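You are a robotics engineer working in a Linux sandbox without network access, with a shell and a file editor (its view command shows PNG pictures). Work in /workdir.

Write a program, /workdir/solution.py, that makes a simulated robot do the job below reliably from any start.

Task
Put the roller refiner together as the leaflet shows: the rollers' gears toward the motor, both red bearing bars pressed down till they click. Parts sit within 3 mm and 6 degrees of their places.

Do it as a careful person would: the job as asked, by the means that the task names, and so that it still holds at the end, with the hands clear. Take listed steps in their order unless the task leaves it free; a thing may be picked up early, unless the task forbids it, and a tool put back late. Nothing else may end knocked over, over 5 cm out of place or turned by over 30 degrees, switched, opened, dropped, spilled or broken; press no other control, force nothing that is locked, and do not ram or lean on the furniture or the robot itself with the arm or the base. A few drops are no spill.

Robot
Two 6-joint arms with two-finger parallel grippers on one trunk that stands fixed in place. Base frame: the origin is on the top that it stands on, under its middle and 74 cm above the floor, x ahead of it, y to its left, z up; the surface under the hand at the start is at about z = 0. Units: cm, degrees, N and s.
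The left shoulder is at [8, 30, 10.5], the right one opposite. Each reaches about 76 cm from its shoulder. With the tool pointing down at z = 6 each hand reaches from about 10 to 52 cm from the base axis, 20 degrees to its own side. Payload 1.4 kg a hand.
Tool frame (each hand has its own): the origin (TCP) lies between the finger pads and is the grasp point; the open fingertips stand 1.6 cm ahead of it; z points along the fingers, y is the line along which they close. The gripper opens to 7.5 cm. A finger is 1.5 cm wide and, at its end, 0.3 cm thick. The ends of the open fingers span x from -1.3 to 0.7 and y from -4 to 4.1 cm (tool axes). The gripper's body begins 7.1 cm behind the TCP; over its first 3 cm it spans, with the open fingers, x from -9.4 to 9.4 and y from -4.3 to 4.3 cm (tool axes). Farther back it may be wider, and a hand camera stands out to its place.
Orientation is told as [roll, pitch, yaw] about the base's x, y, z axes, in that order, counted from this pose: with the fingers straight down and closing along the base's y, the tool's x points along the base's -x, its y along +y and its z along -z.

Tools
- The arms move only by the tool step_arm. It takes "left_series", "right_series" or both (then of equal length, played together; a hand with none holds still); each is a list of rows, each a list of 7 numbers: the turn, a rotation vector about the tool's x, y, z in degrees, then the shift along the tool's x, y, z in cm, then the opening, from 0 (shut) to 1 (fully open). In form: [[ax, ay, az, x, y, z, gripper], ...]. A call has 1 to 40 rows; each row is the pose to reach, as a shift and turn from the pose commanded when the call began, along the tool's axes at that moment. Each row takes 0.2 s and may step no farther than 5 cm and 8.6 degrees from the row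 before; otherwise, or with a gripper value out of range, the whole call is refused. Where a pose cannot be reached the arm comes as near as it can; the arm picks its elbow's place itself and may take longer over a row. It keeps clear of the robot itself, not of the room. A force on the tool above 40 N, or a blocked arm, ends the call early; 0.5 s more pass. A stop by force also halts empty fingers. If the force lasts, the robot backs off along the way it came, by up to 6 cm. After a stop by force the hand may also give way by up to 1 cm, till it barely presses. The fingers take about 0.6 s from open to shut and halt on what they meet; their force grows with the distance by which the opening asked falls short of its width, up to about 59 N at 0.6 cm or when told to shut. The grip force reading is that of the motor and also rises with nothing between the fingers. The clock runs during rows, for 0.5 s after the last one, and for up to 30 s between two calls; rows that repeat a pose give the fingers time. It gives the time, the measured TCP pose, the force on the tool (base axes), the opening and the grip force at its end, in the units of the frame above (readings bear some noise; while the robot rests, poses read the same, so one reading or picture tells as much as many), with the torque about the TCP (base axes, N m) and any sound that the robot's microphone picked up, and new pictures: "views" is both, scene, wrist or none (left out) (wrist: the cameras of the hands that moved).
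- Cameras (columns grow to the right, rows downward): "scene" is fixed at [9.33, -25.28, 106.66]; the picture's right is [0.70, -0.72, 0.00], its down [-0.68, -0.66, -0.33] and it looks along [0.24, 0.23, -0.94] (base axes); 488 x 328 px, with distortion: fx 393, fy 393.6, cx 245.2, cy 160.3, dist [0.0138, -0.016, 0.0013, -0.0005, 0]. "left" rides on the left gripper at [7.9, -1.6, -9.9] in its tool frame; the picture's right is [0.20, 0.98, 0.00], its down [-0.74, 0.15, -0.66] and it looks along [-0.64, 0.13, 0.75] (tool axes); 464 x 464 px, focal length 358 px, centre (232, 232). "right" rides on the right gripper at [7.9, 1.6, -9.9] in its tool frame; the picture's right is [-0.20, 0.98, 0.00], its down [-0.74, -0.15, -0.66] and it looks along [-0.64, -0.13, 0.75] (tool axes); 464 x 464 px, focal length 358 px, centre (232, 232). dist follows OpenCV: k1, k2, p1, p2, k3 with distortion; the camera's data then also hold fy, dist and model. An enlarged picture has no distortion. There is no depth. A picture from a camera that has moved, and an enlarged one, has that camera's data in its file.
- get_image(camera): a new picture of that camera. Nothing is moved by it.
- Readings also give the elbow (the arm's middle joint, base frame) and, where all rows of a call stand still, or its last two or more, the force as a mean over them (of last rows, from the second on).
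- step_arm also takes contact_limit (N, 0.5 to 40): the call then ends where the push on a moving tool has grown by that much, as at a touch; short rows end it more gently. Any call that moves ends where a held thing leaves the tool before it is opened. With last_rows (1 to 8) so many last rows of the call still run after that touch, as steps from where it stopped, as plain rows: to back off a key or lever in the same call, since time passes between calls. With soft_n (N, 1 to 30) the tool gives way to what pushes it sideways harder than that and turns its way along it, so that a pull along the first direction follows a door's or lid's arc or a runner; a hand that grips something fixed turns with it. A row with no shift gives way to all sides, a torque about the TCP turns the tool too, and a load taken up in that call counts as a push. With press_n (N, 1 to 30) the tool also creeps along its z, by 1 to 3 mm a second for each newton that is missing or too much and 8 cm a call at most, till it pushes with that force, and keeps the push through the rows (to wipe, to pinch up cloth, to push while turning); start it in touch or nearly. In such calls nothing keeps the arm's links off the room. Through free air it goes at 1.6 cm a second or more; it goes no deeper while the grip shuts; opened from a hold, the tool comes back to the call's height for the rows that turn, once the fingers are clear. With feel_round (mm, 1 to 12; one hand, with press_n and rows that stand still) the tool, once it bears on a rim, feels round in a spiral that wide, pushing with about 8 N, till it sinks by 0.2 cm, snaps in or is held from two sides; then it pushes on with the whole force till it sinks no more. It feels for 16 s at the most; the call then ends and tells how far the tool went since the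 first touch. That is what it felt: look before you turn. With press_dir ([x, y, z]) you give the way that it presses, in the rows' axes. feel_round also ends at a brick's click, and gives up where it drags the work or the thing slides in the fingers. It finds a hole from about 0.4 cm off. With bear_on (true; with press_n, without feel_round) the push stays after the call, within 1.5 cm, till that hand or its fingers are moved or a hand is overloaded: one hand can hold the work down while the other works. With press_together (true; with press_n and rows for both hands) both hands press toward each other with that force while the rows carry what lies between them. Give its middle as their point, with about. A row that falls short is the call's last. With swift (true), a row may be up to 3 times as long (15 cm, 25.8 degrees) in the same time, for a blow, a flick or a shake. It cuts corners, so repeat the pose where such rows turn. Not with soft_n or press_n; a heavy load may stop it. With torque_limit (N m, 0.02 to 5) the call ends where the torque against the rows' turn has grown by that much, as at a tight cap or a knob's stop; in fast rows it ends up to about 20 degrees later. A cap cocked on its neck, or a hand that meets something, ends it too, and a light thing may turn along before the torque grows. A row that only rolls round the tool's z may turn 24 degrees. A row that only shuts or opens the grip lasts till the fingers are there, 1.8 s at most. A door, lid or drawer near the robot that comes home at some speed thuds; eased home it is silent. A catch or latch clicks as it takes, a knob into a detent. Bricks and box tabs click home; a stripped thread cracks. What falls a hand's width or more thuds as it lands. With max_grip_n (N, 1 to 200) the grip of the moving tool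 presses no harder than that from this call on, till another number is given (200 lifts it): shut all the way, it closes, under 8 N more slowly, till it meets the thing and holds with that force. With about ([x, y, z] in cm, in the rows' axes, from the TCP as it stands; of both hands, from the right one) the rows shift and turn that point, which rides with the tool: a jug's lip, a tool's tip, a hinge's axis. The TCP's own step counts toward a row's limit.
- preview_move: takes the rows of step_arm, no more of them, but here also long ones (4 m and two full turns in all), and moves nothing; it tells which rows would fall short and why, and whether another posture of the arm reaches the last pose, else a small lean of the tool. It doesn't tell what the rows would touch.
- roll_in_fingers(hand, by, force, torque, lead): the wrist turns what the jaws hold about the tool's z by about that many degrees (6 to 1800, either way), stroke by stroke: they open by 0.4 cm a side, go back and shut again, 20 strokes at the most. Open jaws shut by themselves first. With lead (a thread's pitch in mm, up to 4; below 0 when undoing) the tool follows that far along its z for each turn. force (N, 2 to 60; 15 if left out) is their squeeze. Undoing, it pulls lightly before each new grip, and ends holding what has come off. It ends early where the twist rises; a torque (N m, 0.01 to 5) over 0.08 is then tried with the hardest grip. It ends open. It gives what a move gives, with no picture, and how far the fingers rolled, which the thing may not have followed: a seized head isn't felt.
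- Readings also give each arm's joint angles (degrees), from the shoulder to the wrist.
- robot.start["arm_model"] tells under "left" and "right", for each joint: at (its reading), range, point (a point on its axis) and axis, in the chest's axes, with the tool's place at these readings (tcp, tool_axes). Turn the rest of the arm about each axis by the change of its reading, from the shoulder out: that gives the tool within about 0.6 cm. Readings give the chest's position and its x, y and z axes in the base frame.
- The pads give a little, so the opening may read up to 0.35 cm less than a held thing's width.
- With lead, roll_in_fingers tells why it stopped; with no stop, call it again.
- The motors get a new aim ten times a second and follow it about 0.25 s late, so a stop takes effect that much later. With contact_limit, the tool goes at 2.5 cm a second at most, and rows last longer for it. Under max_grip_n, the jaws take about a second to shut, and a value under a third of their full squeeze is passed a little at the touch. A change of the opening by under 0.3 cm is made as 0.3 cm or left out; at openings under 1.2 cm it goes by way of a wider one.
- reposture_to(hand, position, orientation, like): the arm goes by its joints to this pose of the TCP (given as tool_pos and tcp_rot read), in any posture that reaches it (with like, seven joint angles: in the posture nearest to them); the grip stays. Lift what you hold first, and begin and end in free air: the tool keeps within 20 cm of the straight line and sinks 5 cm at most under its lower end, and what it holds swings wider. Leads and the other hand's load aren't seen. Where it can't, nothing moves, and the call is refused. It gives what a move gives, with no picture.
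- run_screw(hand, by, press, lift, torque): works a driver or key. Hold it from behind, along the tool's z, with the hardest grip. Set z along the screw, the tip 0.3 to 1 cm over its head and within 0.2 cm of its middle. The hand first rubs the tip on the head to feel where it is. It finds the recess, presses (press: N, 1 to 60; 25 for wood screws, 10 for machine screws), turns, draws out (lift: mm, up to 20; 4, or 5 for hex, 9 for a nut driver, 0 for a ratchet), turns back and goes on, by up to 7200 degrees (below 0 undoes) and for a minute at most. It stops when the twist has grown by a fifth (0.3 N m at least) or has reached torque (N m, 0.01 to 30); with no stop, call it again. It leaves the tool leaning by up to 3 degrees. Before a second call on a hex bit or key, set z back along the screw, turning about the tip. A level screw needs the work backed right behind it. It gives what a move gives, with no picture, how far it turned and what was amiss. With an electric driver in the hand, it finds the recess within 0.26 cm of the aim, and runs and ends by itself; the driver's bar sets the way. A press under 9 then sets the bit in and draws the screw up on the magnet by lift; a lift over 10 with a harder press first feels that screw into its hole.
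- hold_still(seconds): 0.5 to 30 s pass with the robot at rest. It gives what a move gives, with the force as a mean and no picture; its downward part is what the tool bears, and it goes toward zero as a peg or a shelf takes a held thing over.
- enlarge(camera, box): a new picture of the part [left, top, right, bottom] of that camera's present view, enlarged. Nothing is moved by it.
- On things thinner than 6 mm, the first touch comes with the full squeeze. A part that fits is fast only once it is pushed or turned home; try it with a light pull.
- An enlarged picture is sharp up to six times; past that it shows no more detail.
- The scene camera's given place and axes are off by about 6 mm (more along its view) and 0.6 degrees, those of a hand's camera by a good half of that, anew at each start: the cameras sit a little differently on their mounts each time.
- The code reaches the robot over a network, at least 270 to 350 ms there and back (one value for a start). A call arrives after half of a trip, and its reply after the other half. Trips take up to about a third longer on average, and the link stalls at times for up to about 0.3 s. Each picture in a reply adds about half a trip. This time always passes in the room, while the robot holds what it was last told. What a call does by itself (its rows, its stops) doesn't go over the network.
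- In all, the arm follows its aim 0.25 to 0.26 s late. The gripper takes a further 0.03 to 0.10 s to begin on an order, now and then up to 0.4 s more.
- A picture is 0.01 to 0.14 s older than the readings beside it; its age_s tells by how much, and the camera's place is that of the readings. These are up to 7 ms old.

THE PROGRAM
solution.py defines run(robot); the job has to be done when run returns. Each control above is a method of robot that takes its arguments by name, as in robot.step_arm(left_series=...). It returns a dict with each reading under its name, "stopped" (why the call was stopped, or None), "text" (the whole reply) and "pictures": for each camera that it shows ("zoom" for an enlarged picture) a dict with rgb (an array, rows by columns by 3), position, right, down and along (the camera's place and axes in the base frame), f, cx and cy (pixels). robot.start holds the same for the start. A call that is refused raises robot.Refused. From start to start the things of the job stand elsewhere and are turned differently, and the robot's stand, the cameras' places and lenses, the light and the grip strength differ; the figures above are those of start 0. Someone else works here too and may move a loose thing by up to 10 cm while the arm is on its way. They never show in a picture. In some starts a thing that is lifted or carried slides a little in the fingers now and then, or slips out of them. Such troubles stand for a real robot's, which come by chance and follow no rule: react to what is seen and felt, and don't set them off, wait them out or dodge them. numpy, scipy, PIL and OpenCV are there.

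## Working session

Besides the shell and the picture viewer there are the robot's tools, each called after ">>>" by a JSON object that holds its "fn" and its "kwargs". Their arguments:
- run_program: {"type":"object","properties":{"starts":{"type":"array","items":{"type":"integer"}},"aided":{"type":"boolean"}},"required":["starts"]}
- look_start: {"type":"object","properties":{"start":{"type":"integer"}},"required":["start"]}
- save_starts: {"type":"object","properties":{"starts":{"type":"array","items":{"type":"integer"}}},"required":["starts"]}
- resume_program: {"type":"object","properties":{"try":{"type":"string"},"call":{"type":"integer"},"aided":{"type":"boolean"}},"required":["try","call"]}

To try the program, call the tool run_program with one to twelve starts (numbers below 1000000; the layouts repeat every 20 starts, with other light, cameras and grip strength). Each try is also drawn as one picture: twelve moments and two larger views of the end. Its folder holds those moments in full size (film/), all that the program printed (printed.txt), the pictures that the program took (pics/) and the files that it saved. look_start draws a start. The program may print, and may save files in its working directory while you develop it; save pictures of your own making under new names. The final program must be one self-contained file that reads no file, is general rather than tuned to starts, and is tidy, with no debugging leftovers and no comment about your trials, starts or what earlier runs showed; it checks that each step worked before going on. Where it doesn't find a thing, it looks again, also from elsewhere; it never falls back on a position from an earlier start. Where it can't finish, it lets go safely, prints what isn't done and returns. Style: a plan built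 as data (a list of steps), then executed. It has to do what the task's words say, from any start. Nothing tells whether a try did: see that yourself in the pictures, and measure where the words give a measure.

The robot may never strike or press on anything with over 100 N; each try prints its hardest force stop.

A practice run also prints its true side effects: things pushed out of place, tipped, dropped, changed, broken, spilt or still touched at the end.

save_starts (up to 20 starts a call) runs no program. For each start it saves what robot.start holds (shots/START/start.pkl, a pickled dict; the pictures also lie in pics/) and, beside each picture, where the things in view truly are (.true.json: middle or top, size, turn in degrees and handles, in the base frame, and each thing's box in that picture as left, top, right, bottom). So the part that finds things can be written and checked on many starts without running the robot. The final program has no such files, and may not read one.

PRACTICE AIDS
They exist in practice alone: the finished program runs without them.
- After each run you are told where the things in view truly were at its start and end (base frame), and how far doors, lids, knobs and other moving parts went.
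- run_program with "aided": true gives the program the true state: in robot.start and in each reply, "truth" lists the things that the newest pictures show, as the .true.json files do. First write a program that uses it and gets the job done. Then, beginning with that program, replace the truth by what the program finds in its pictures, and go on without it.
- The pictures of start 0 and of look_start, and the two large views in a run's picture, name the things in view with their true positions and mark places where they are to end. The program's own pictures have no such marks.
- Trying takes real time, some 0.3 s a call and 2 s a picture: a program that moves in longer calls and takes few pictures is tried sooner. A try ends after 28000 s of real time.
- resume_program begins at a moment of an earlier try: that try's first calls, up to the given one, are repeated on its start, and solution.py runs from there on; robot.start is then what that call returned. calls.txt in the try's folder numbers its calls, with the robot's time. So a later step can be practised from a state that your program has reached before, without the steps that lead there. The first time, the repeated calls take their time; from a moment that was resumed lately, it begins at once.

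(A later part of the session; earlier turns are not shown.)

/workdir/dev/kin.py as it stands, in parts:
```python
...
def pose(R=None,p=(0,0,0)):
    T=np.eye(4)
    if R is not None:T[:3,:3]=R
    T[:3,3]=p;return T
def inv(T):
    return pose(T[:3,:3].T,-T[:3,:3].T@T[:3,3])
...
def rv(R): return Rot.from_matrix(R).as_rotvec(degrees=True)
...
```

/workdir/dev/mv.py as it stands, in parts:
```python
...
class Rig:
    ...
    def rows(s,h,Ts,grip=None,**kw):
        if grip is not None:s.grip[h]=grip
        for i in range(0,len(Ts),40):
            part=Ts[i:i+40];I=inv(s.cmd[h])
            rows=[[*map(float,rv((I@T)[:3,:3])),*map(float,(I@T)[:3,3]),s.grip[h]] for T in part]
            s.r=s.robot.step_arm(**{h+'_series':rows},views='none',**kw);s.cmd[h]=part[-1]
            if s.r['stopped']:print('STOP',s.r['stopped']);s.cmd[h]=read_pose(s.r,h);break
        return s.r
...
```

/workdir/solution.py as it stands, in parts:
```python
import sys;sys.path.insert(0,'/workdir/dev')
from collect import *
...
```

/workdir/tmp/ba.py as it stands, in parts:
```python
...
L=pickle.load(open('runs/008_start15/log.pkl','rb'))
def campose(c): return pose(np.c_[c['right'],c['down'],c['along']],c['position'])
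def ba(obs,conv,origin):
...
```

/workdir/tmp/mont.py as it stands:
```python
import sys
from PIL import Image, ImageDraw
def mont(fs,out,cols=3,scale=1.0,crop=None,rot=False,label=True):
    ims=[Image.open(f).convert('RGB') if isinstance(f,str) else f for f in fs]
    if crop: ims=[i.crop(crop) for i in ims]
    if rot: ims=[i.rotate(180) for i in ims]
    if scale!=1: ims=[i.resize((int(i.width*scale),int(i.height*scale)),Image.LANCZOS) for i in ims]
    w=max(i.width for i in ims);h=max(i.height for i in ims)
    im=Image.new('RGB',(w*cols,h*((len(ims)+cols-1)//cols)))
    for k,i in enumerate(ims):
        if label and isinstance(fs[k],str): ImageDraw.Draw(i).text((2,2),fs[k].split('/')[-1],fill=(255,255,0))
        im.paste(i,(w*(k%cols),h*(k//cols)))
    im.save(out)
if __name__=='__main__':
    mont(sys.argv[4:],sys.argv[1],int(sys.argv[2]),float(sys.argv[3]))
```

```bash
cd /workdir; cat > dev/geo.py <<'E'
import cv2
import numpy as np
from scipy.spatial import ConvexHull
from kin import *

def unit(v): return v/np.linalg.norm(v,axis=-1,keepdims=True)
def carry(T,points): return np.asarray(points)@T[:3,:3].T+T[:3,3]
def turn(w): return Rot.from_rotvec(w,degrees=True).as_matrix()
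def box(x,y,z): return np.array([(a,b,c) for a in x for b in y for c in z],float)
def prism(axis,span,outline):
    return np.array([np.insert(np.array(p,float),axis,s) for s in span for p in outline])
def circle(centre,r,n=24):
    a=(np.arange(n)+.5)*2*np.pi/n;r=r*(1+.5*(1/np.cos(np.pi/n)-1))
    return np.c_[centre[0]+r*np.cos(a),centre[1]+r*np.sin(a)]
def lathe(axis,centre,profile,n=24):
    return np.vstack([prism(axis,[s],circle(centre,r,n)) for s,r in profile])
def rounded(x,y,r,n=4):
    out=[]
    for k,(cx,cy) in enumerate([(x[1]-r,y[1]-r),(x[0]+r,y[1]-r),(x[0]+r,y[0]+r),(x[1]-r,y[0]+r)]):
        out+=[(cx+r*np.cos(a),cy+r*np.sin(a)) for a in (k+np.linspace(0,1,n))*np.pi/2]
    return out

class Shape:
    def __init__(s,solids,marks=(),gap=0.2):
        s.solids=solids;s.marks=marks;planes=[];rows=[];base=0
        for pts,paint in solids:
            hull=ConvexHull(pts);eq=hull.equations
            face=np.argmax(np.abs(eq[:,None]-eq[None]).sum(2)<1e-4,axis=1)
            planes.append(eq[np.unique(face)])
            for f,near in enumerate(hull.neighbors):
                for k,g in enumerate(near):
                    if f<g and face[f]!=face[g]:
                        i,j=np.delete(hull.simplices[f],k);rows.append((base+i,base+j,eq[f,:3],eq[g,:3],paint,False))
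            base+=len(pts)
        for pts,normal,paint in marks:
            for i in range(len(pts)):rows.append((base+i,base+(i+1)%len(pts),normal,normal,paint,True))
            base+=len(pts)
        s.planes=np.vstack(planes).astype(np.float32);s.first=np.cumsum([0]+[len(p) for p in planes[:-1]])
        s.V=np.vstack([a[0] for a in solids]+[a[0] for a in marks]);s.corners=np.vstack([a[0] for a in solids])
        i,j,n1,n2,paint,mark=map(np.array,zip(*rows));length=np.linalg.norm(s.V[i]-s.V[j],axis=1)
        edge=np.repeat(np.arange(len(i)),np.maximum(np.round(length/gap),1).astype(int))
        count=np.bincount(edge);t=(np.arange(len(edge))-(np.cumsum(count)-count)[edge]+.5)/count[edge]
        i,j,n1,n2,paint,mark=(a[edge] for a in (i,j,n1,n2,paint,mark));weight=np.minimum(length[edge]/count[edge]/gap,1)
        P=s.V[i]+(s.V[j]-s.V[i])*t[:,None];D=unit(s.V[j]-s.V[i])
        # an edge that lies flush with, or inside, another solid doesn't show
        a=np.arange(12)*np.pi/6+.26;side=np.cross(D,n1)
        inside=sum((s.depth(P+.03*(np.cos(b)*n1+np.sin(b)*side))<0).astype(int) for b in a)
        keep=mark|((inside!=6)&(inside<11))|((inside==6)&(s.depth(P+.02*n1)>0)&(s.depth(P+.02*n2)>0)&((n1*n2).sum(1)>.8))
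        s.i,s.j,s.t,s.P,s.D,s.n1,s.n2,s.paint,s.mark,s.weight,s.hollow=(a[keep] for a in (i,j,t,P,D,n1*1.,n2*1.,paint,mark,weight,inside>6))
        s.sharp=s.mark|((s.n1*s.n2).sum(1)<0.8)
        s.middle=(s.corners.min(0)+s.corners.max(0))/2;s.radius=np.linalg.norm(s.corners-s.middle,axis=1).max()
    def depth(s,P):
        d=P.astype(np.float32)@s.planes[:,:3].T+s.planes[:,3]
        return np.maximum.reduceat(d,s.first,axis=1).min(1)
    def hides(s,eye,P,short=0.06):
        ray=P-eye;L=np.linalg.norm(ray,axis=1);ray=ray/L[:,None];c=s.middle-eye
        near=np.flatnonzero(c@c-(ray@c)**2<s.radius**2);out=np.zeros(len(P),bool)
        if len(near):
            rate=ray[near].astype(np.float32)@s.planes[:,:3].T;rate[rate==0]=1e-9
            t=-(s.planes[:,:3]@eye+s.planes[:,3]+.004).astype(np.float32)/rate
            enter=np.maximum.reduceat(np.where(rate<0,t,0),s.first,axis=1);leave=np.minimum.reduceat(np.where(rate>0,t,1e9),s.first,axis=1)
            out[near]=((enter<leave)&(enter<L[near,None]-short)).any(1)
        return out
    def seen(s,eye):
        v=eye-s.P;f1=(v*s.n1).sum(1)>0;f2=(v*s.n2).sum(1)>0
        k=np.flatnonzero(np.where(s.hollow,f1|f2,(f1!=f2)|(s.sharp&f1&f2)))
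        k=k[~s.hides(eye,s.P[k])]
        return k,((f1!=f2)&~s.hollow)[k]

class View:
    def __init__(s,pic):
        s.rgb=pic['rgb'];s.f=pic['f'];s.c=np.array([pic['cx'],pic['cy']])-.5
        s.T=pose(np.c_[pic['right'],pic['down'],pic['along']],pic['position']);s.T[:3,:3]=Rot.from_matrix(s.T[:3,:3]).as_matrix()
        s.log=np.log(s.rgb.astype(np.float32)+20);s.cache={};s.size=np.array(s.rgb.shape[1::-1])
    def pixel(s,P): return s.c+s.f*P[...,:2]/np.maximum(P[...,2:],.1)
    def tensor(s,blur):
        if blur not in s.cache:
            im=cv2.GaussianBlur(s.log,(0,0),blur)
            gx=cv2.Sobel(im,cv2.CV_32F,1,0,scale=blur/8);gy=cv2.Sobel(im,cv2.CV_32F,0,1,scale=blur/8)
            s.cache[blur]=np.dstack([(gx*gx-gy*gy).sum(2),2*(gx*gy).sum(2)])
        return s.cache[blur]

def sample(im,uv): return cv2.remap(im,np.ascontiguousarray(uv,np.float32),None,cv2.INTER_LINEAR)

def project(view,shape,T,others=(),most=900):
    """T: shape in the camera; others: (shape, pose in camera)"""
    k,rim=shape.seen(inv(T)[:3,3]);P=carry(T,shape.P[k]);uv=view.pixel(P)
    ok=(P[:,2]>2)&(uv>3).all(1)&(uv<view.size-4).all(1)
    for o,To in others:
        I=inv(To);m=np.flatnonzero(ok);ok[m]=~o.hides(I[:3,3],carry(I,P[m]))
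    k,rim,P,uv=k[ok],rim[ok],P[ok],uv[ok]
    d=view.pixel(P+.01*shape.D[k]@T[:3,:3].T)-uv;L=np.linalg.norm(d,axis=1)+1e-9
    n=np.c_[-d[:,1],d[:,0]]/L[:,None];w=shape.weight[k]*np.minimum(L/.01*P[:,2]/view.f,1)
    out=view.pixel(P+.01*(shape.n1[k]+shape.n2[k])@T[:3,:3].T)-uv;n*=np.where((out*n).sum(1)<0,-1,1)[:,None]
    m=np.flatnonzero(w>.1)
    if len(m)>most:m=m[np.linspace(0,len(m)-1,most).astype(int)]
    return k[m],rim[m],P[m],uv[m],n[m],w[m]

def edges_near(view,uv,n,reach,blur,keep=3):
    step=blur*.7;s=np.arange(-int(reach/step)-1,int(reach/step)+2)*step
    t=np.c_[-n[:,1],n[:,0]];J=view.tensor(blur);r=0
    for side in (-2,0,2):
        r=r+sample(J,uv[:,None]+s[None,:,None]*n[:,None]+side*blur*t[:,None])
    r=np.sqrt(np.maximum(r[...,0]*(n[:,:1]**2-n[:,1:]**2)+r[...,1]*2*n[:,:1]*n[:,1:],0)/3)
    a,b,c=r[:,:-2],r[:,1:-1],r[:,2:]
    peak=np.where((b>a)&(b>=c),b,0);at=s[1:-1]+step*np.clip(.5*(a-c)/np.minimum(a-2*b+c,-1e-9),-.5,.5)
    best=np.argsort(-peak/(peak+.03)*np.exp(-.5*(at/reach)**2),axis=1)[:,:keep]
    g=np.take_along_axis(peak,best,1)
    return np.take_along_axis(at,best,1),g**2/(g**2+.02**2)*(.6+.4*g/(g+.15))

def jacobian(view,P,n,centre):
    g=view.f/P[:,2:]*np.c_[n,-(n*P[:,:2]).sum(1)/P[:,2]]
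    return np.c_[np.cross(P-centre,g)*np.pi/180,g],g
def nudge(T,x,centre):
    R=turn(x[:3]);return pose(R,centre-R@centre+x[3:])@T
def match(at,strength,d,sigma):
    p=strength*np.exp(-.5*((at-d[:,None])/sigma)**2);total=p.sum(1)
    return (p*at).sum(1)/(total+1e-9),total/(total+.25)

def track(view,shape,T,others=(),stages=((24,3.),(12,2.),(6,1.2),(3,1.2)),spread=(4,1.)):
    for reach,blur in stages:
        k,rim,P,uv,n,w=project(view,shape,T,others)
        if len(k)<10:return T,0
        at,st=edges_near(view,uv,n,reach,blur);centre=carry(T,shape.middle);J,_=jacobian(view,P,n,centre);x=np.zeros(6)
        for sigma in np.geomspace(reach*.6,max(reach*.2,.8),8):
            goal,m=match(at,st,J@x,sigma);W=w*m/sigma**2
            x=np.linalg.solve(J.T@(J*W[:,None])+np.diag(np.repeat(spread,3)**-2.)*5,J.T@(W*goal))
        T=nudge(T,x,centre)
    return T,(w*match(at,st,J@x,1.2)[1]).sum()/w.sum()/.8

def search(view,shape,Ts,window,others=(),scale=4,top=3):
    small=cv2.resize(view.log,None,fx=1/scale,fy=1/scale,interpolation=cv2.INTER_AREA)
    im=cv2.GaussianBlur(small,(0,0),.8);gx=cv2.Sobel(im,cv2.CV_32F,1,0,scale=.1);gy=cv2.Sobel(im,cv2.CV_32F,0,1,scale=.1)
    A,B=(gx*gx-gy*gy).sum(2),2*(gx*gy).sum(2);maps=[];W=int(window/scale)
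    for b in range(12):
        a=b*np.pi/6;g=np.maximum(A*np.cos(a)+B*np.sin(a)-.5*np.hypot(A,B),0)*2;g=g/(g+.03**2)
        g=cv2.GaussianBlur(cv2.dilate(g,np.ones((3,3))),(0,0),1);maps.append(np.pad(g-.7*cv2.blur(g,(21,21)),W+2))
    out=[]
    for T in Ts:
        k,rim,P,uv,n,w=project(view,shape,T,others,300)
        if len(k)<10:continue
        b=np.round(np.arctan2(n[:,1],n[:,0])/np.pi*12).astype(int)%12;px=np.round((uv+.5)/scale-.5).astype(int)+2;S=0
        for (u,v),bb,ww in zip(px,b,w):S=S+ww*maps[bb][v:v+2*W+1,u:u+2*W+1]
        v,u=np.unravel_index(np.argmax(S),S.shape);c=uv.mean(0);a0=unit(np.r_[(c-view.c)/view.f,1]);a1=unit(np.r_[(c+scale*np.array([u-W,v-W])-view.c)/view.f,1])
        out.append((S[v,u]/w.sum(),pose(turn(np.degrees(np.cross(a0,a1))))@T))
    out.sort(key=lambda a:-a[0]);return out[:top]
E
cat > dev/models.py <<'E'
from geo import *
def refiner(p):
    S=[];M=[];sy=(p['sy0'],p['sy1']);sx=(p['sx0'],p['sx1'])
    S.append((np.vstack([prism(2,(p['plate0']+.15,p['plate']-.15),rounded(sx,sy,.35)),prism(2,(p['plate0'],p['plate']),rounded((sx[0]+.15,sx[1]-.15),(sy[0]+.15,sy[1]-.15),.2))]),'cream'))
    for x in (sx[0]+p['fin'],sx[1]-p['fin']):
        for y in (sy[0]+p['fin'],sy[1]-p['fin']):S.append((lathe(2,(x,y),[(0,p['fr']),(p['plate0'],p['fr'])],12),'black'))
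    e,h,c,ch=p['end'],p['slot']/2,p['ch'],p['chz'];pitch=p['pitch']
    for s in (-1,1):
        X=(s*p['wx']-p['wt']/2,s*p['wx']+p['wt']/2);top=p['top']
        S.append((box(X,(-e,e),(p['plate'],p['seat'])),'cream'));S.append((box(X,(p['lowend'],-e),(p['plate'],p['low'])),'cream'))
        for a,b in ((-e,-pitch-h),(-pitch+h,-h),(h,pitch-h),(pitch+h,e)):
            S.append((prism(0,X,[(a,p['seat']),(b,p['seat']),(b,top-ch),(b-c,top),(a+c,top),(a,top-ch)]),'cream'))
        for y,z0,z1 in ((pitch/2,top,p['pin']),(p['lowy'],p['low'],p['lowpin'])):
            S.append((lathe(2,(s*p['wx'],y),[(z0,p['pr']),(z1-p['cone'],p['pr']),(z1,p['tip'])],12),'steel'))
    for y in (p['stop0'],p['stop1']):S.append((box((-p['stopx'],p['stopx']),(y-p['stopw']/2,y+p['stopw']/2),(p['plate'],p['stopz'])),'cream'))
    mx=(p['mx0'],p['mx1']);my=(p['my0'],p['my1']);r=p['mr'];ins=lambda a,d:(a[0]+d,a[1]-d)
    S.append((np.vstack([prism(2,(p['plate']+r*(1-np.sin(a)),p['mz']-r*(1-np.sin(a))),rounded(ins(mx,r*(1-np.cos(a))),ins(my,r*(1-np.cos(a))),r*np.cos(a)+.01,4)) for a in np.radians([0,30,60,90])]),'cream'))
    S.append((lathe(2,(p['bx'],p['by']),[(p['mz'],p['br']),(p['bz'],p['br'])],20),'green'))
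    S.append((lathe(0,(0,p['pinz']),[(p['pinx0'],p['pinr']),(p['pinx1'],p['pinr'])],20),'brass'))
    for k in range(7):
        y=p['vy']+k*p['vp'];M.append((prism(2,[p['vz']],[(p['vx0'],y-p['vw']),(p['vx1'],y-p['vw']),(p['vx1'],y+p['vw']),(p['vx0'],y+p['vw'])]),(0,0,1),'black'))
    M.append((prism(0,[-p['wx']-p['wt']/2-.02],[(p['ly0'],p['lz0']),(p['ly1'],p['lz0']),(p['ly1'],p['lz1']),(p['ly0'],p['lz1'])]),(-1,0,0),'navy'))
    return S,M
def bar(p):
    S=[(box((-p['l'],p['l']),(-p['w'],p['w']),(0,p['h'])),'red')]
    for x in (-p['pitch'],0,p['pitch']):
        S.append((np.vstack([box((x-p['tx'],x+p['tx']),(-p['ty'],p['ty']),(0,-p['tz']+p['cz'])),box((x-p['tx']+p['cx'],x+p['tx']-p['cx']),(-p['ty']+p['cy'],p['ty']-p['cy']),(-p['tz'],))]),'red'))
    M=[(prism(2,[z],circle((x,0),p['hr'],12)),(0,0,n),'red') for x in (-p['pitch']/2,p['pitch']/2) for z,n in ((0,-1),(p['h'],1))]
    return S,M
def hopper(p):
    S=[];M=[];w,b,t,z0,z1,z2,l=p['w'],p['b'],p['t'],p['z0'],p['z1'],p['z2'],p['l']
    for s in (-1,1):
        S.append((prism(1,(s*l,s*(l-p['te'])),[(-w,z2),(w,z2),(w,z1),(b,z0),(-b,z0),(-w,z1)]),'blue'))
        S.append((box((s*w,s*(w-t)),(-l,l),(z1,z2)),'blue'))
        S.append((prism(1,(-l,l),[(s*w,z1),(s*(w-t),z1),(s*(b-t),z0),(s*b,z0)]),'blue'))
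        S.append((lathe(2,(0,s*p['ey']),[(p['e0'],p['er']),(p['e1'],p['er'])],20),'blue'))
        S.append((box((-p['nw'],p['nw']),(s*l,s*(p['ey']-.35)),(p['n0'],p['n1'])),'blue'))
        M+=[(prism(2,[z],circle((0,s*p['ey']),p['hr'],12)),(0,0,n),'blue') for z,n in ((p['e0'],-1),(p['e1'],1))]
    return S,M
def chute(p):
    S=[];M=[]
    S.append((prism(1,(-p['pl'],p['pl']),[(p['ax'],p['az']),(p['bx'],p['bz']),(p['bx']-p['dx'],p['bz']-p['t']),(p['ax']+p['adx'],p['az']-p['at'])]),'steel'))
    for s in (-1,1):
        S.append((prism(1,(s*p['l'],s*(p['l']-p['te'])),[(p['x0'],p['z0']),(p['x0'],p['z1']),(p['x2'],p['z2']),(p['x3'],p['z3']),(p['x3'],p['z4'])]),'steel'))
        S.append((lathe(2,(0,s*p['ey']),[(p['e0'],p['er']),(p['e1'],p['er'])],20),'steel'))
        M+=[(prism(2,[z],circle((0,s*p['ey']),p['hr'],12)),(0,0,n),'steel') for z,n in ((p['e0'],-1),(p['e1'],1))]
    return S,M
def roller(p):
    r,h,c=p['r'],p['h'],p['c']
    return [(lathe(0,(0,0),[(-h,r-c),(-h+c,r),(h-c,r),(h,r-c)],40),'steel'),(lathe(0,(0,0),[(p['s0'],p['sr']),(p['g0'],p['sr'])],20),'steel'),(lathe(0,(0,0),[(p['g0'],p['gr']),(p['g1'],p['gr'])],40),'brass')],[]
def pan(p):
    l,w,t,h,r=p['l'],p['w'],p['t'],p['h'],p['r']
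    S=[(prism(2,(0,p['f']),rounded((-l,l),(-w,w),r)),'steel')]
    o=rounded((-l,l),(-w,w),r,3);i=rounded((-l+t,l-t),(-w+t,w-t),r-t,3)
    for k in range(12):S.append((prism(2,(0,h),[o[k-1],o[k],i[k],i[k-1]]),'steel'))
    return S,[]
PAR=dict(
refiner=dict(sx0=-5.8,sx1=12.4,sy0=-11.2,sy1=10.,plate0=.5,plate=1.4,fin=.6,fr=.9,end=6.8,slot=1.15,ch=.25,chz=.35,pitch=4.2,wx=4.4,wt=.8,top=8.1,seat=5.0,lowend=-10.4,low=4.3,pin=10.6,lowy=-9.2,lowpin=6.4,pr=.22,cone=.4,tip=.08,
 stop0=-9.3,stop1=8.6,stopx=2.,stopw=.5,stopz=2.,mx0=6.6,mx1=11.8,my0=-6.6,my1=6.6,mr=.7,mz=7.9,bx=9.2,by=-3.95,br=.65,bz=8.25,pinz=2.6,pinx0=5.,pinx1=6.6,pinr=.9,vy=-.9,vp=.8,vx0=7.8,vx1=10.6,vw=.15,vz=7.92,ly0=-4.5,ly1=4.5,lz0=2.3,lz1=4.3),
bar=dict(l=6.8,w=.6,h=1.2,pitch=4.2,tx=.52,ty=.45,tz=1.7,cz=.3,cx=.15,cy=.02,hr=.3),
hopper=dict(w=2.7,b=1.2,t=.3,te=.3,z0=0,z1=3.,z2=4.2,l=3.6,ey=4.4,e0=.8,e1=2.,er=.55,nw=.4,n0=1.,n1=2.,hr=.3),
chute=dict(pl=3.55,ax=-3.2,az=1.7,bx=3.1,bz=-1.0,dx=.05,t=.25,adx=.3,at=.2,l=3.75,te=.2,x0=-2.6,z0=1.3,z1=2.8,x2=0.,z2=2.8,x3=3.1,z3=.3,z4=-1.2,ey=4.4,e0=0,e1=1.2,er=.55,hr=.3),
roller=dict(r=2.,h=3.6,c=.1,s0=-5.6,sr=.5,g0=5.3,g1=6.1,gr=2.1),
pan=dict(l=8.5,w=3.7,t=.12,h=1.6,r=.5,f=.12))
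import json,os
if os.path.exists('/workdir/dev/par.json'):
    for k,v in json.load(open('/workdir/dev/par.json')).items():PAR[k].update({a:b for a,b in v.items() if a in PAR[k]})
BUILD=dict(refiner=refiner,bar=bar,hopper=hopper,chute=chute,roller=roller,pan=pan)
def make(n,gap=.2): return Shape(*BUILD[n](PAR[n]),gap=gap)
E
cat > dev/fitpar.py <<'E'
import sys,pickle,time,json;sys.path[:0]=['/workdir/dev','/workdir/tmp']
from models import *
from PIL import Image
from mont import mont
np.set_printoptions(precision=2,suppress=True,linewidth=150)
L=pickle.load(open('/workdir/runs/008_start15/log.pkl','rb'))
def overlay(view,shape,T,size=620,others=(),rot=True):
    k,rim,P,uv,n,w=project(view,shape,T,others,99999)
    if len(k)==0:return Image.new('RGB',(size,size))
    lo=uv.min(0)-30;hi=uv.max(0)+30;s=size/max((hi-lo)*[1,1.33]);c=(lo+hi)/2
    A=np.array([[s,0,size/2-s*c[0]],[0,s,size*.375-s*c[1]]])
    im=cv2.warpAffine(cv2.GaussianBlur(view.rgb,(0,0),max(.3,.4/s)),A,(size,int(size*.75)),flags=cv2.INTER_CUBIC)
    im=(255*(im/255)**.8).astype(np.uint8)
    for p in uv@A[:,:2].T+A[:,2]:cv2.circle(im,tuple(np.round(p*16).astype(int)),12,(255,255,0),-1,cv2.LINE_AA,4)
    return Image.fromarray(im).rotate(180*rot)
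def fingers_out(l,uv):
    return FM[l['cam']][np.clip(uv[:,1].astype(int)//4,0,463),np.clip(uv[:,0].astype(int)//4,0,463)]==0
FM={}
for h in ('left','right'):
    g=np.percentile([l['pic']['rgb'].max(2) for l in L if l['cam']==h],85,axis=0);m=(g<75).astype(np.uint8);m[:150]=0;FM[h]=cv2.dilate(m,np.ones((9,9)))
def joint(name,views,poses,fixed=(),stages=((10,2.),(6,1.5),(4,1.2),(3,1.2)),sd=.3):
    p=PAR[name];keys=[k for k in p if k not in fixed];p0=dict(p)
    for reach,blur in stages:
        shape=make(name,.12);VV=lambda q:np.vstack([a[0] for a in sum(map(list,BUILD[name](q)),[])])
        dV=np.stack([(VV(dict(p,**{k:p[k]+1e-4}))-shape.V)/1e-4 for k in keys],2);rows=[];nv=len(views)
        for vi,(l,v) in enumerate(views):
            T=poses[vi];k,rim,P,uv,n,w=project(v,shape,T,(),3000)
            if l is not None:w=w*fingers_out(l,uv)
            at,st=edges_near(v,uv,n,reach,blur);c=carry(T,shape.middle);J,g=jacobian(v,P,n,c);t=shape.t[k][:,None,None]
            Jp=np.einsum('ni,nik->nk',g@T[:3,:3],dV[shape.i[k]]*(1-t)+dV[shape.j[k]]*t);rows.append((np.c_[J,Jp],at,st,w,c))
        x=np.zeros(6*nv+len(keys))
        for sigma in np.geomspace(reach*.6,max(reach*.25,.8),8):
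            H=np.diag(np.r_[np.tile([.1,.1,.1,1,1,1],nv),np.full(len(keys),20/sd**2/sigma**2)]);b=np.zeros(len(x));b[6*nv:]=H.diagonal()[6*nv:]*np.array([p0[k]-p[k] for k in keys]);sc=[]
            for vi,(J,at,st,w,c) in enumerate(rows):
                ix=np.r_[6*vi:6*vi+6,6*nv:len(x)];goal,m=match(at,st,J@x[ix],sigma);W=w*m/sigma**2;H[np.ix_(ix,ix)]+=J.T@(J*W[:,None]);b[ix]+=J.T@(W*goal);sc.append((w*m).sum()/w.sum()/.8)
            x=np.linalg.solve(H,b)
        for vi in range(nv):poses[vi]=nudge(poses[vi],x[6*vi:6*vi+6],rows[vi][4])
        for k,d in zip(keys,x[6*nv:]):p[k]+=d
    print('scores',np.array(sc));print({k:round(float(v),3) for k,v in p.items()})
    s=make(name);print('size',np.ptp(s.corners,axis=0))
def store(): json.dump({n:{k:float(v) for k,v in p.items()} for n,p in PAR.items()},open('/workdir/dev/par.json','w'))
def init(name,ids,W,wide=240):
    shape=make(name);views=[];poses=[]
    for i in ids:
        v=View(L[i]['big']);T0=inv(v.T)@W;c=carry(T0,shape.middle);best=None
        Ts=[nudge(T0,np.r_[unit(c)*a,unit(c)*d],c) for a in (-6,-3,0,3,6) for d in (-1,0,1)]
        for s,T in search(v,shape,Ts,wide,scale=6):
            T,sc=track(v,shape,T,stages=((30,4.),(20,3.),(12,2.),(8,2.)))
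            if best is None or sc>best[0]:best=sc,T
        E=inv(v.T)@W@inv(best[1]);print(i,round(best[0],2),rv(E[:3,:3]),E[:3,3]);views.append((L[i],v));poses.append(best[1])
    return views,poses
E
cat > tmp/f1.py <<'E'
import sys;sys.path.insert(0,'dev')
from fitpar import *
W=pose(None,(28.1-3.35,-2.1+.5,.9));ids=list(range(12))
views,poses=init('refiner',ids,W)
s=make('refiner')
mont([overlay(v,s,T,480) for (l,v),T in zip(views,poses)],'tmp/z.png',4)
pickle.dump(poses,open('tmp/p_refiner.pkl','wb'))
E
time python3 tmp/f1.py
```

```text
0 0.61 [-3.45 -0.56 -2.94] [ 0.02 -0.22  1.52]
1 0.53 [2.33 1.7  0.96] [-0.55  0.04  0.15]
2 0.49 [ 0.66 -2.16 -3.78] [-0.84  0.46  1.13]
3 0.53 [-2.21 -0.8  -1.4 ] [ 0.18 -0.61  0.69]
4 0.54 [ 4.17  2.96 -1.74] [-1.01 -0.26 -0.31]
5 0.47 [-0.46 -1.77 -4.87] [-0.57  0.38  1.14]
6 0.6 [-2.02  2.12  0.78] [-0.7   0.03  0.92]
7 0.52 [ 0.96 -0.39 -3.19] [-0.42 -0.2  -0.1 ]
8 0.5 [3.05 2.61 0.82] [ 0.5   0.41 -0.02]
9 0.49 [-0.89  1.87 -0.5 ] [-0.85 -0.22  0.08]
10 0.57 [ 3.17 -2.27 -1.12] [ 0.08 -0.71 -0.61]
11 0.61 [ 2.79  0.51 -2.07] [-0.33  0.18 -0.1 ]
real	0m13.793s
user	0m19.329s
sys	0m2.402s
```

View /workdir/tmp/z.png

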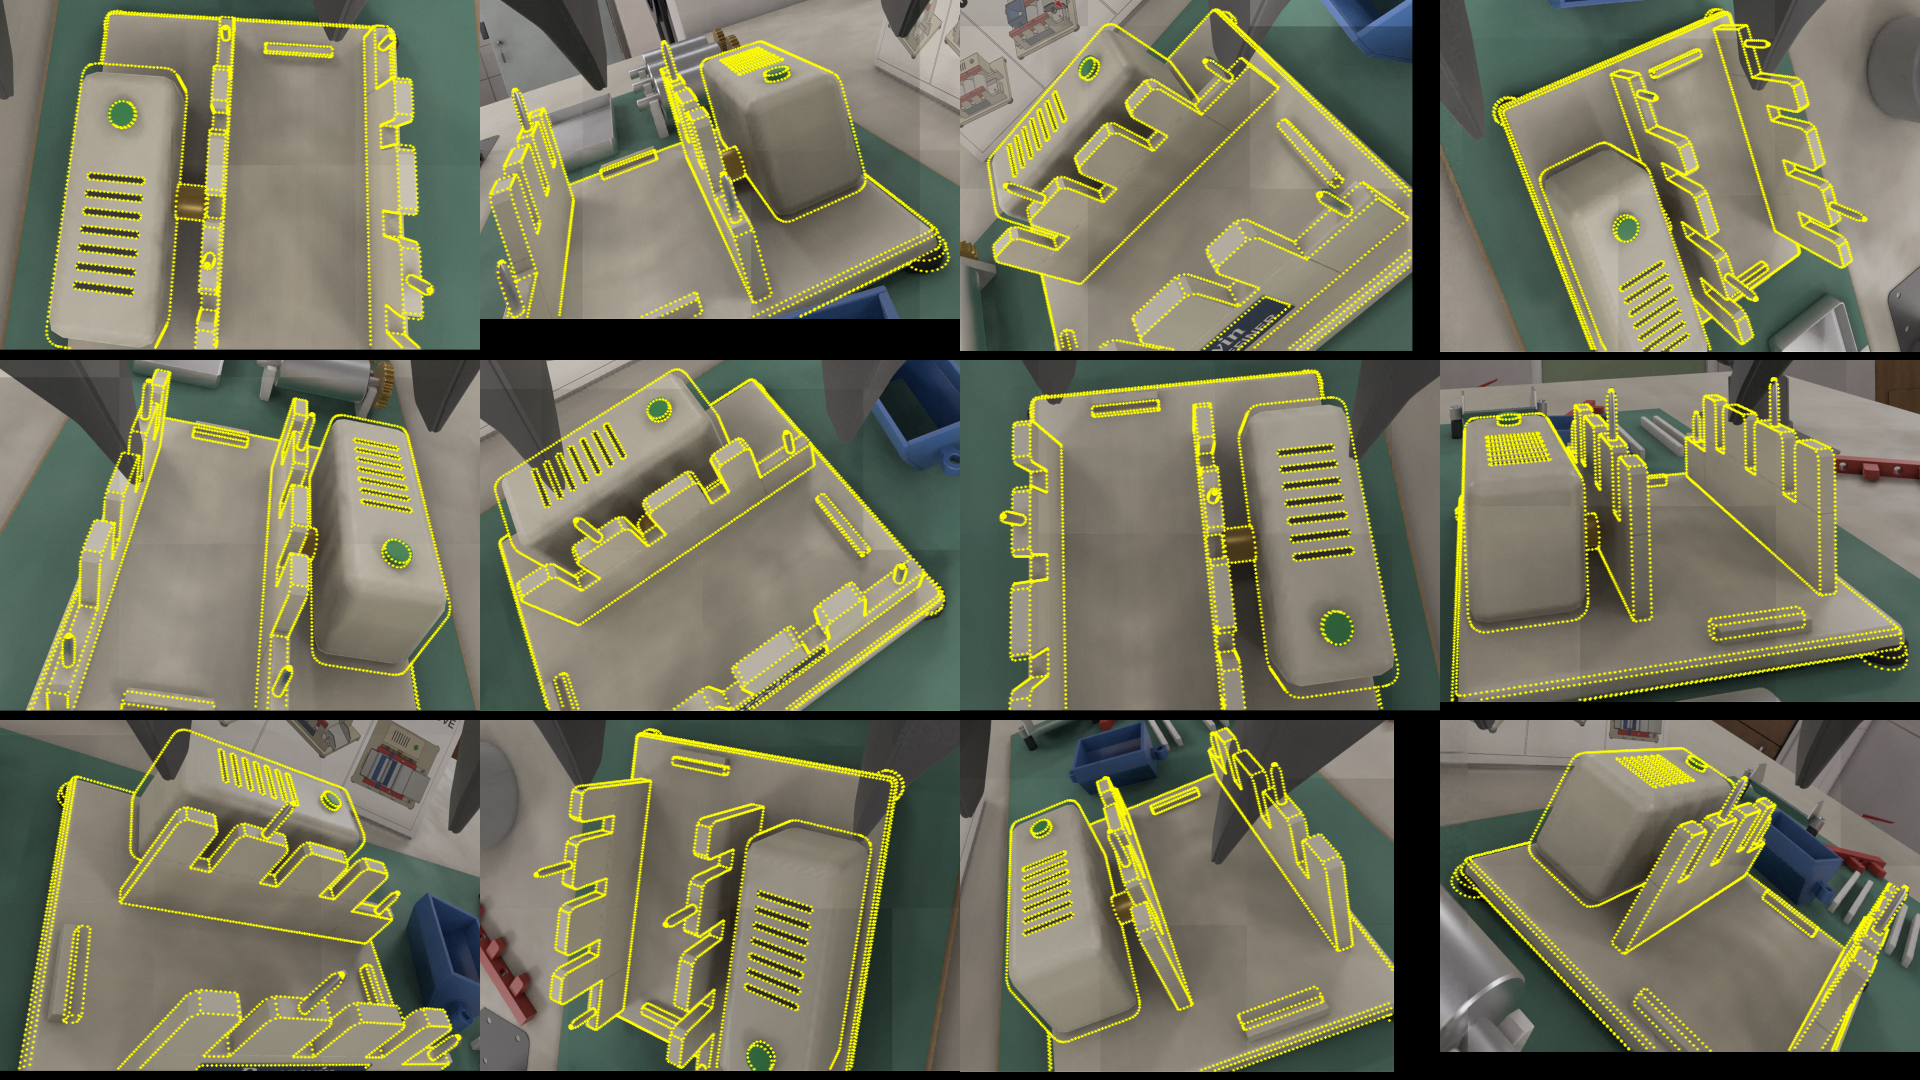

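```bash
cd /workdir; python3 - <<'E'
s=open('dev/models.py').read()
a=s.index("    S.append((np.vstack([prism(2,(p['plate']+r*");b=s.index("    S.append((lathe(2,(p['bx']")
s=s[:a]+"    S.append((np.vstack([prism(2,(p['mz0']+r*(1-np.sin(a)),p['mz']-r*(1-np.sin(a))),rounded(ins(mx,r*(1-np.cos(a))),ins(my,r*(1-np.cos(a))),r*np.cos(a)+.01,4)) for a in np.radians([0,30,60,90])]),'cream'))\n"+s[b:]
s=s.replace("stop1=8.6","stop1=9.").replace("my0=-6.6,my1=6.6,mr=.7","my0=-6.3,my1=6.3,mr=.8,mz0=1.2").replace("mx1=11.8","mx1=11.7").replace('pinz=2.6','pinz=2.8')
open('dev/models.py','w').write(s)
E
cat > tmp/f2.py <<'E'
import sys;sys.path.insert(0,'dev')
from fitpar import *
poses=pickle.load(open('tmp/p_refiner.pkl','rb'));views=[(L[i],View(L[i]['big'])) for i in range(12)]
joint('refiner',views,poses,fixed=('wx','pin','pinx0','pinx1'),stages=((20,3.),(14,2.),(10,2.),(8,1.5),(6,1.5),(4,1.2),(3,1.2),(3,1.2)))
s=make('refiner',.25);store()
mont([overlay(views[i][1],s,poses[i],900) for i in (1,2,7,10)],'tmp/z.png',2)
pickle.dump(poses,open('tmp/p_refiner.pkl','wb'))
E
time python3 tmp/f2.py
```

```text
scores [0.77 0.74 0.7  0.67 0.77 0.62 0.75 0.67 0.63 0.66 0.73 0.73]
{'sx0': -5.959, 'sx1': 12.206, 'sy0': -11.281, 'sy1': 10.038, 'plate0': 0.532, 'plate': 1.295, 'fin': 0.792, 'fr': 0.945, 'end': 6.788, 'slot': 1.217, 'ch': 0.286, 'chz': 0.301, 'pitch': 4.104, 'wx': 4.4, 'wt': 0.783, 'top': 7.992, 'seat': 5.056, 'lowend': -10.199, 'low': 4.578, 'pin': 10.6, 'lowy': -9.207, 'lowpin': 6.408, 'pr': 0.245, 'cone': 0.295, 'tip': 0.096, 'stop0': -9.2, 'stop1': 9.189, 'stopx': 1.99, 'stopw': 0.478, 'stopz': 1.986, 'mx0': 6.595, 'mx1': 11.812, 'my0': -6.226, 'my1': 6.227, 'mr': 0.898, 'mz0': 1.384, 'mz': 7.829, 'bx': 9.203, 'by': -4.009, 'br': 0.672, 'bz': 8.255, 'pinz': 2.556, 'pinx0':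 5.0, 'pinx1': 6.6, 'pinr': 0.836, 'vy': -0.952, 'vp': 0.801, 'vx0': 7.793, 'vx1': 10.606, 'vw': 0.156, 'vz': 7.812, 'ly0': -4.486, 'ly1': 4.49, 'lz0': 1.92, 'lz1': 4.455}
size [18.44 21.59 10.6 ]
real	0m17.950s
user	0m24.696s
sys	0m2.667s
```

View /workdir/tmp/z.png

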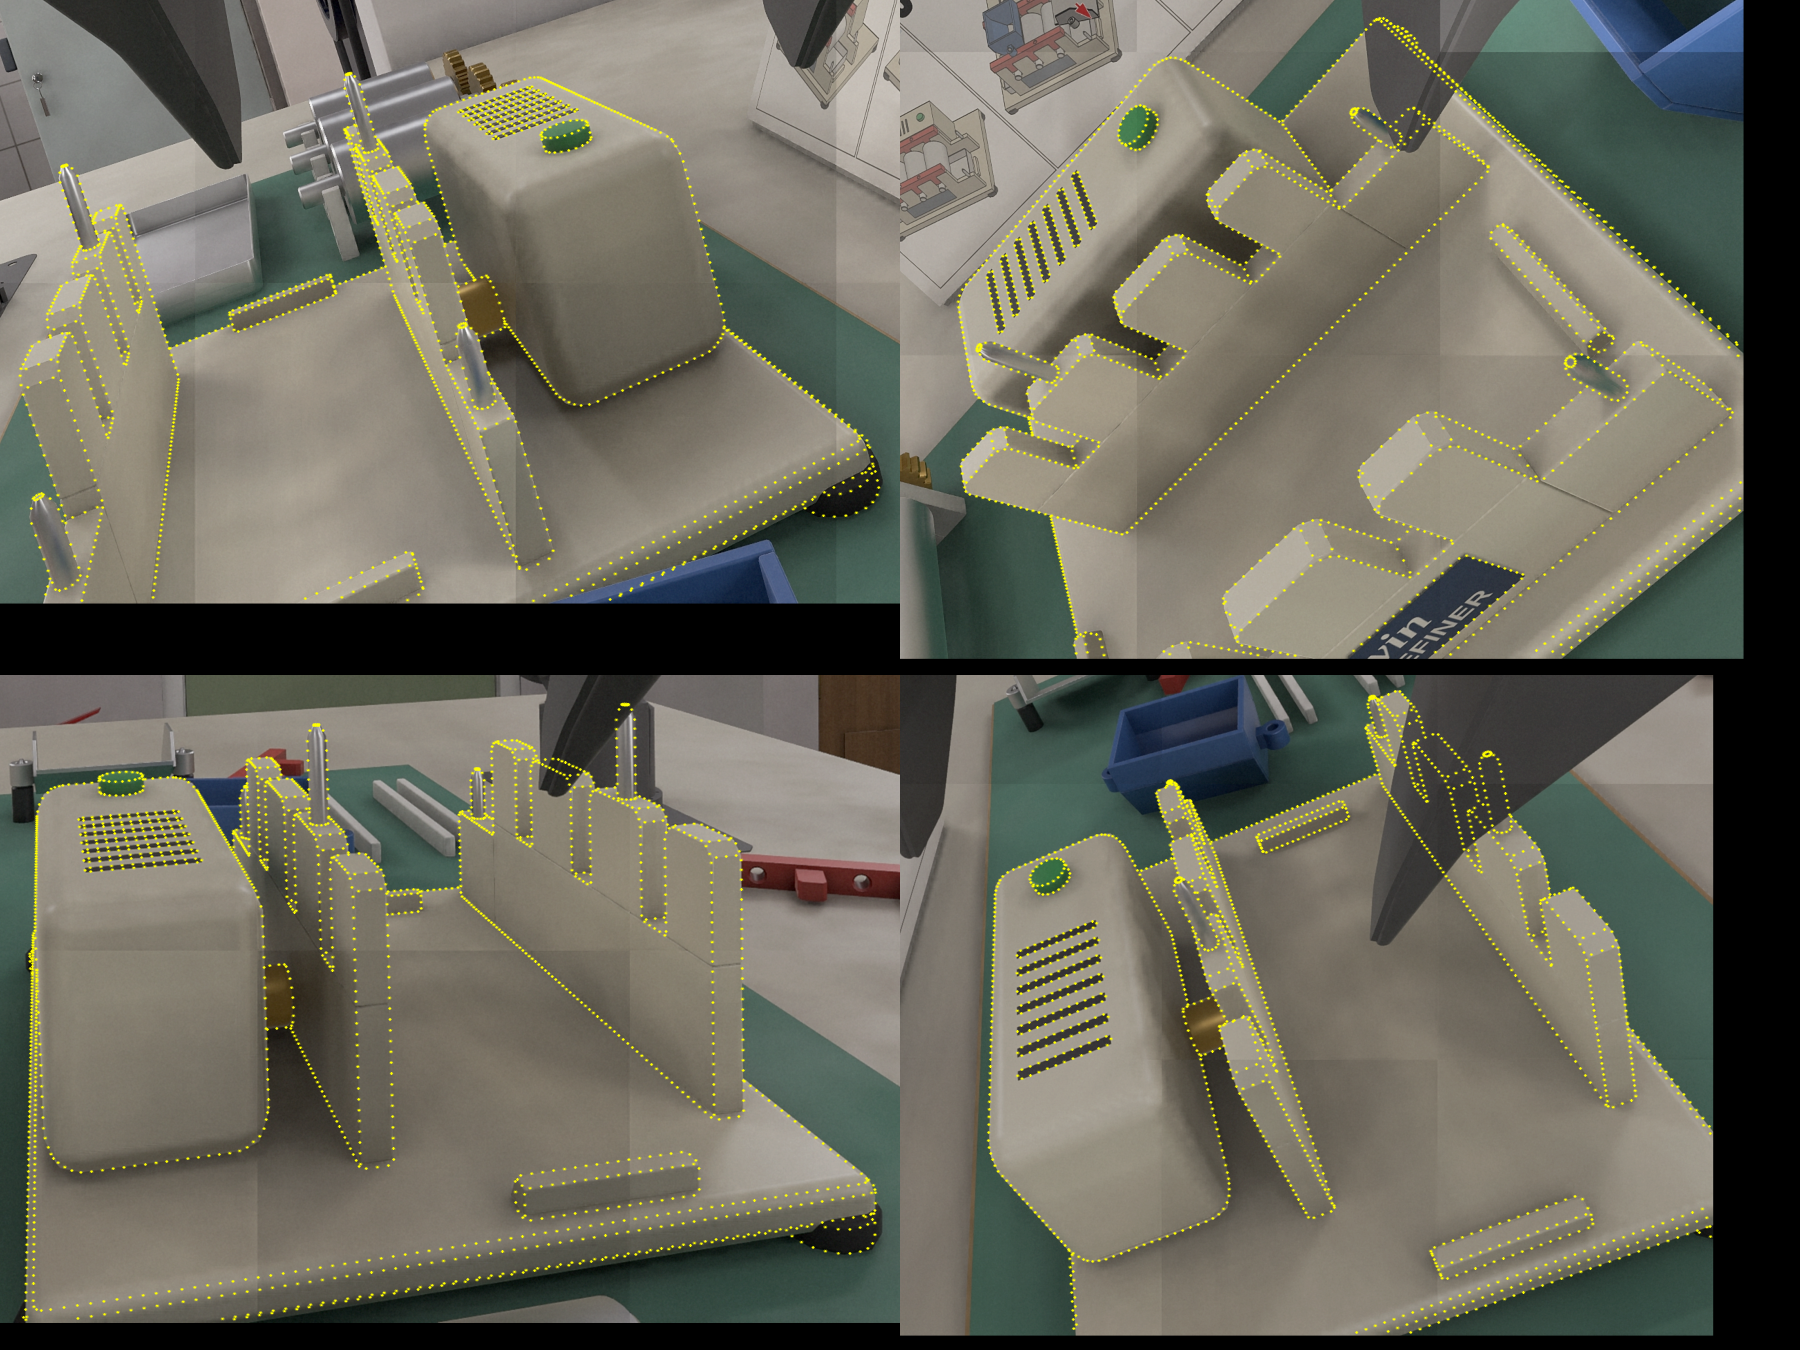

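```bash
cd /workdir; cat > tmp/f3.py <<'E'
import sys;sys.path.insert(0,'dev')
from fitpar import *
jobs={'roller':(range(12,17),pose(None,(32.6-.25,23,4.))),'pan':(range(17,21),pose(rz(90),(20.3,23,.9))),'hopper':(range(21,27),pose(rz(-104),(28.4,-19.2,.9))),
'chute':(range(27,35),pose(rz(-90),(33.5,-33.8,2.7))),'bar':(range(35,41),pose(rz(62)@rx(90),(24.4,-35.7,1.5))@pose(None,(0,0,.25)))}
ims=[]
for n,(ids,W) in jobs.items():
    if n=='bar':
        a=init(n,ids,W);W=W@pose(None,(0,0,-.25))@pose(rx(180),(0,0,0))@pose(None,(0,0,.25))
    views,poses=init(n,ids,W,wide=160)
    if n=='bar' and len(sys.argv)>1:views,poses=a
    pickle.dump((list(ids),poses),open(f'tmp/p_{n}.pkl','wb'));s=make(n)
    ims+=[overlay(v,s,T,310) for (l,v),T in zip(views,poses)]
mont(ims,'tmp/z.png',6)
E
time python3 tmp/f3.py | cut -c1-8 | tr '\n' ';'
```

```text
12 0.63 ;13 0.4 [;14 0.6 [;15 0.56 ;16 0.54 ;17 0.75 ;18 0.75 ;19 0.75 ;20 0.74 ;21 0.63 ;22 0.44 ;23 0.53 ;24 0.57 ;25 0.61 ;26 0.55 ;27 0.55 ;28 0.41 ;29 0.62 ;30 0.41 ;31 0.61 ;32 0.46 ;33 0.45 ;34 0.62 ;35 0.59 ;36 0.63 ;37 0.5 [;38 0.71 ;39 0.68 ;40 0.6 [;35 0.62 ;36 0.61 ;37 0.58 ;38 0.33 ;39 0.57 ;40 0.55 ;
real	0m25.980s
user	0m22.308s
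sys	0m4.173s
```

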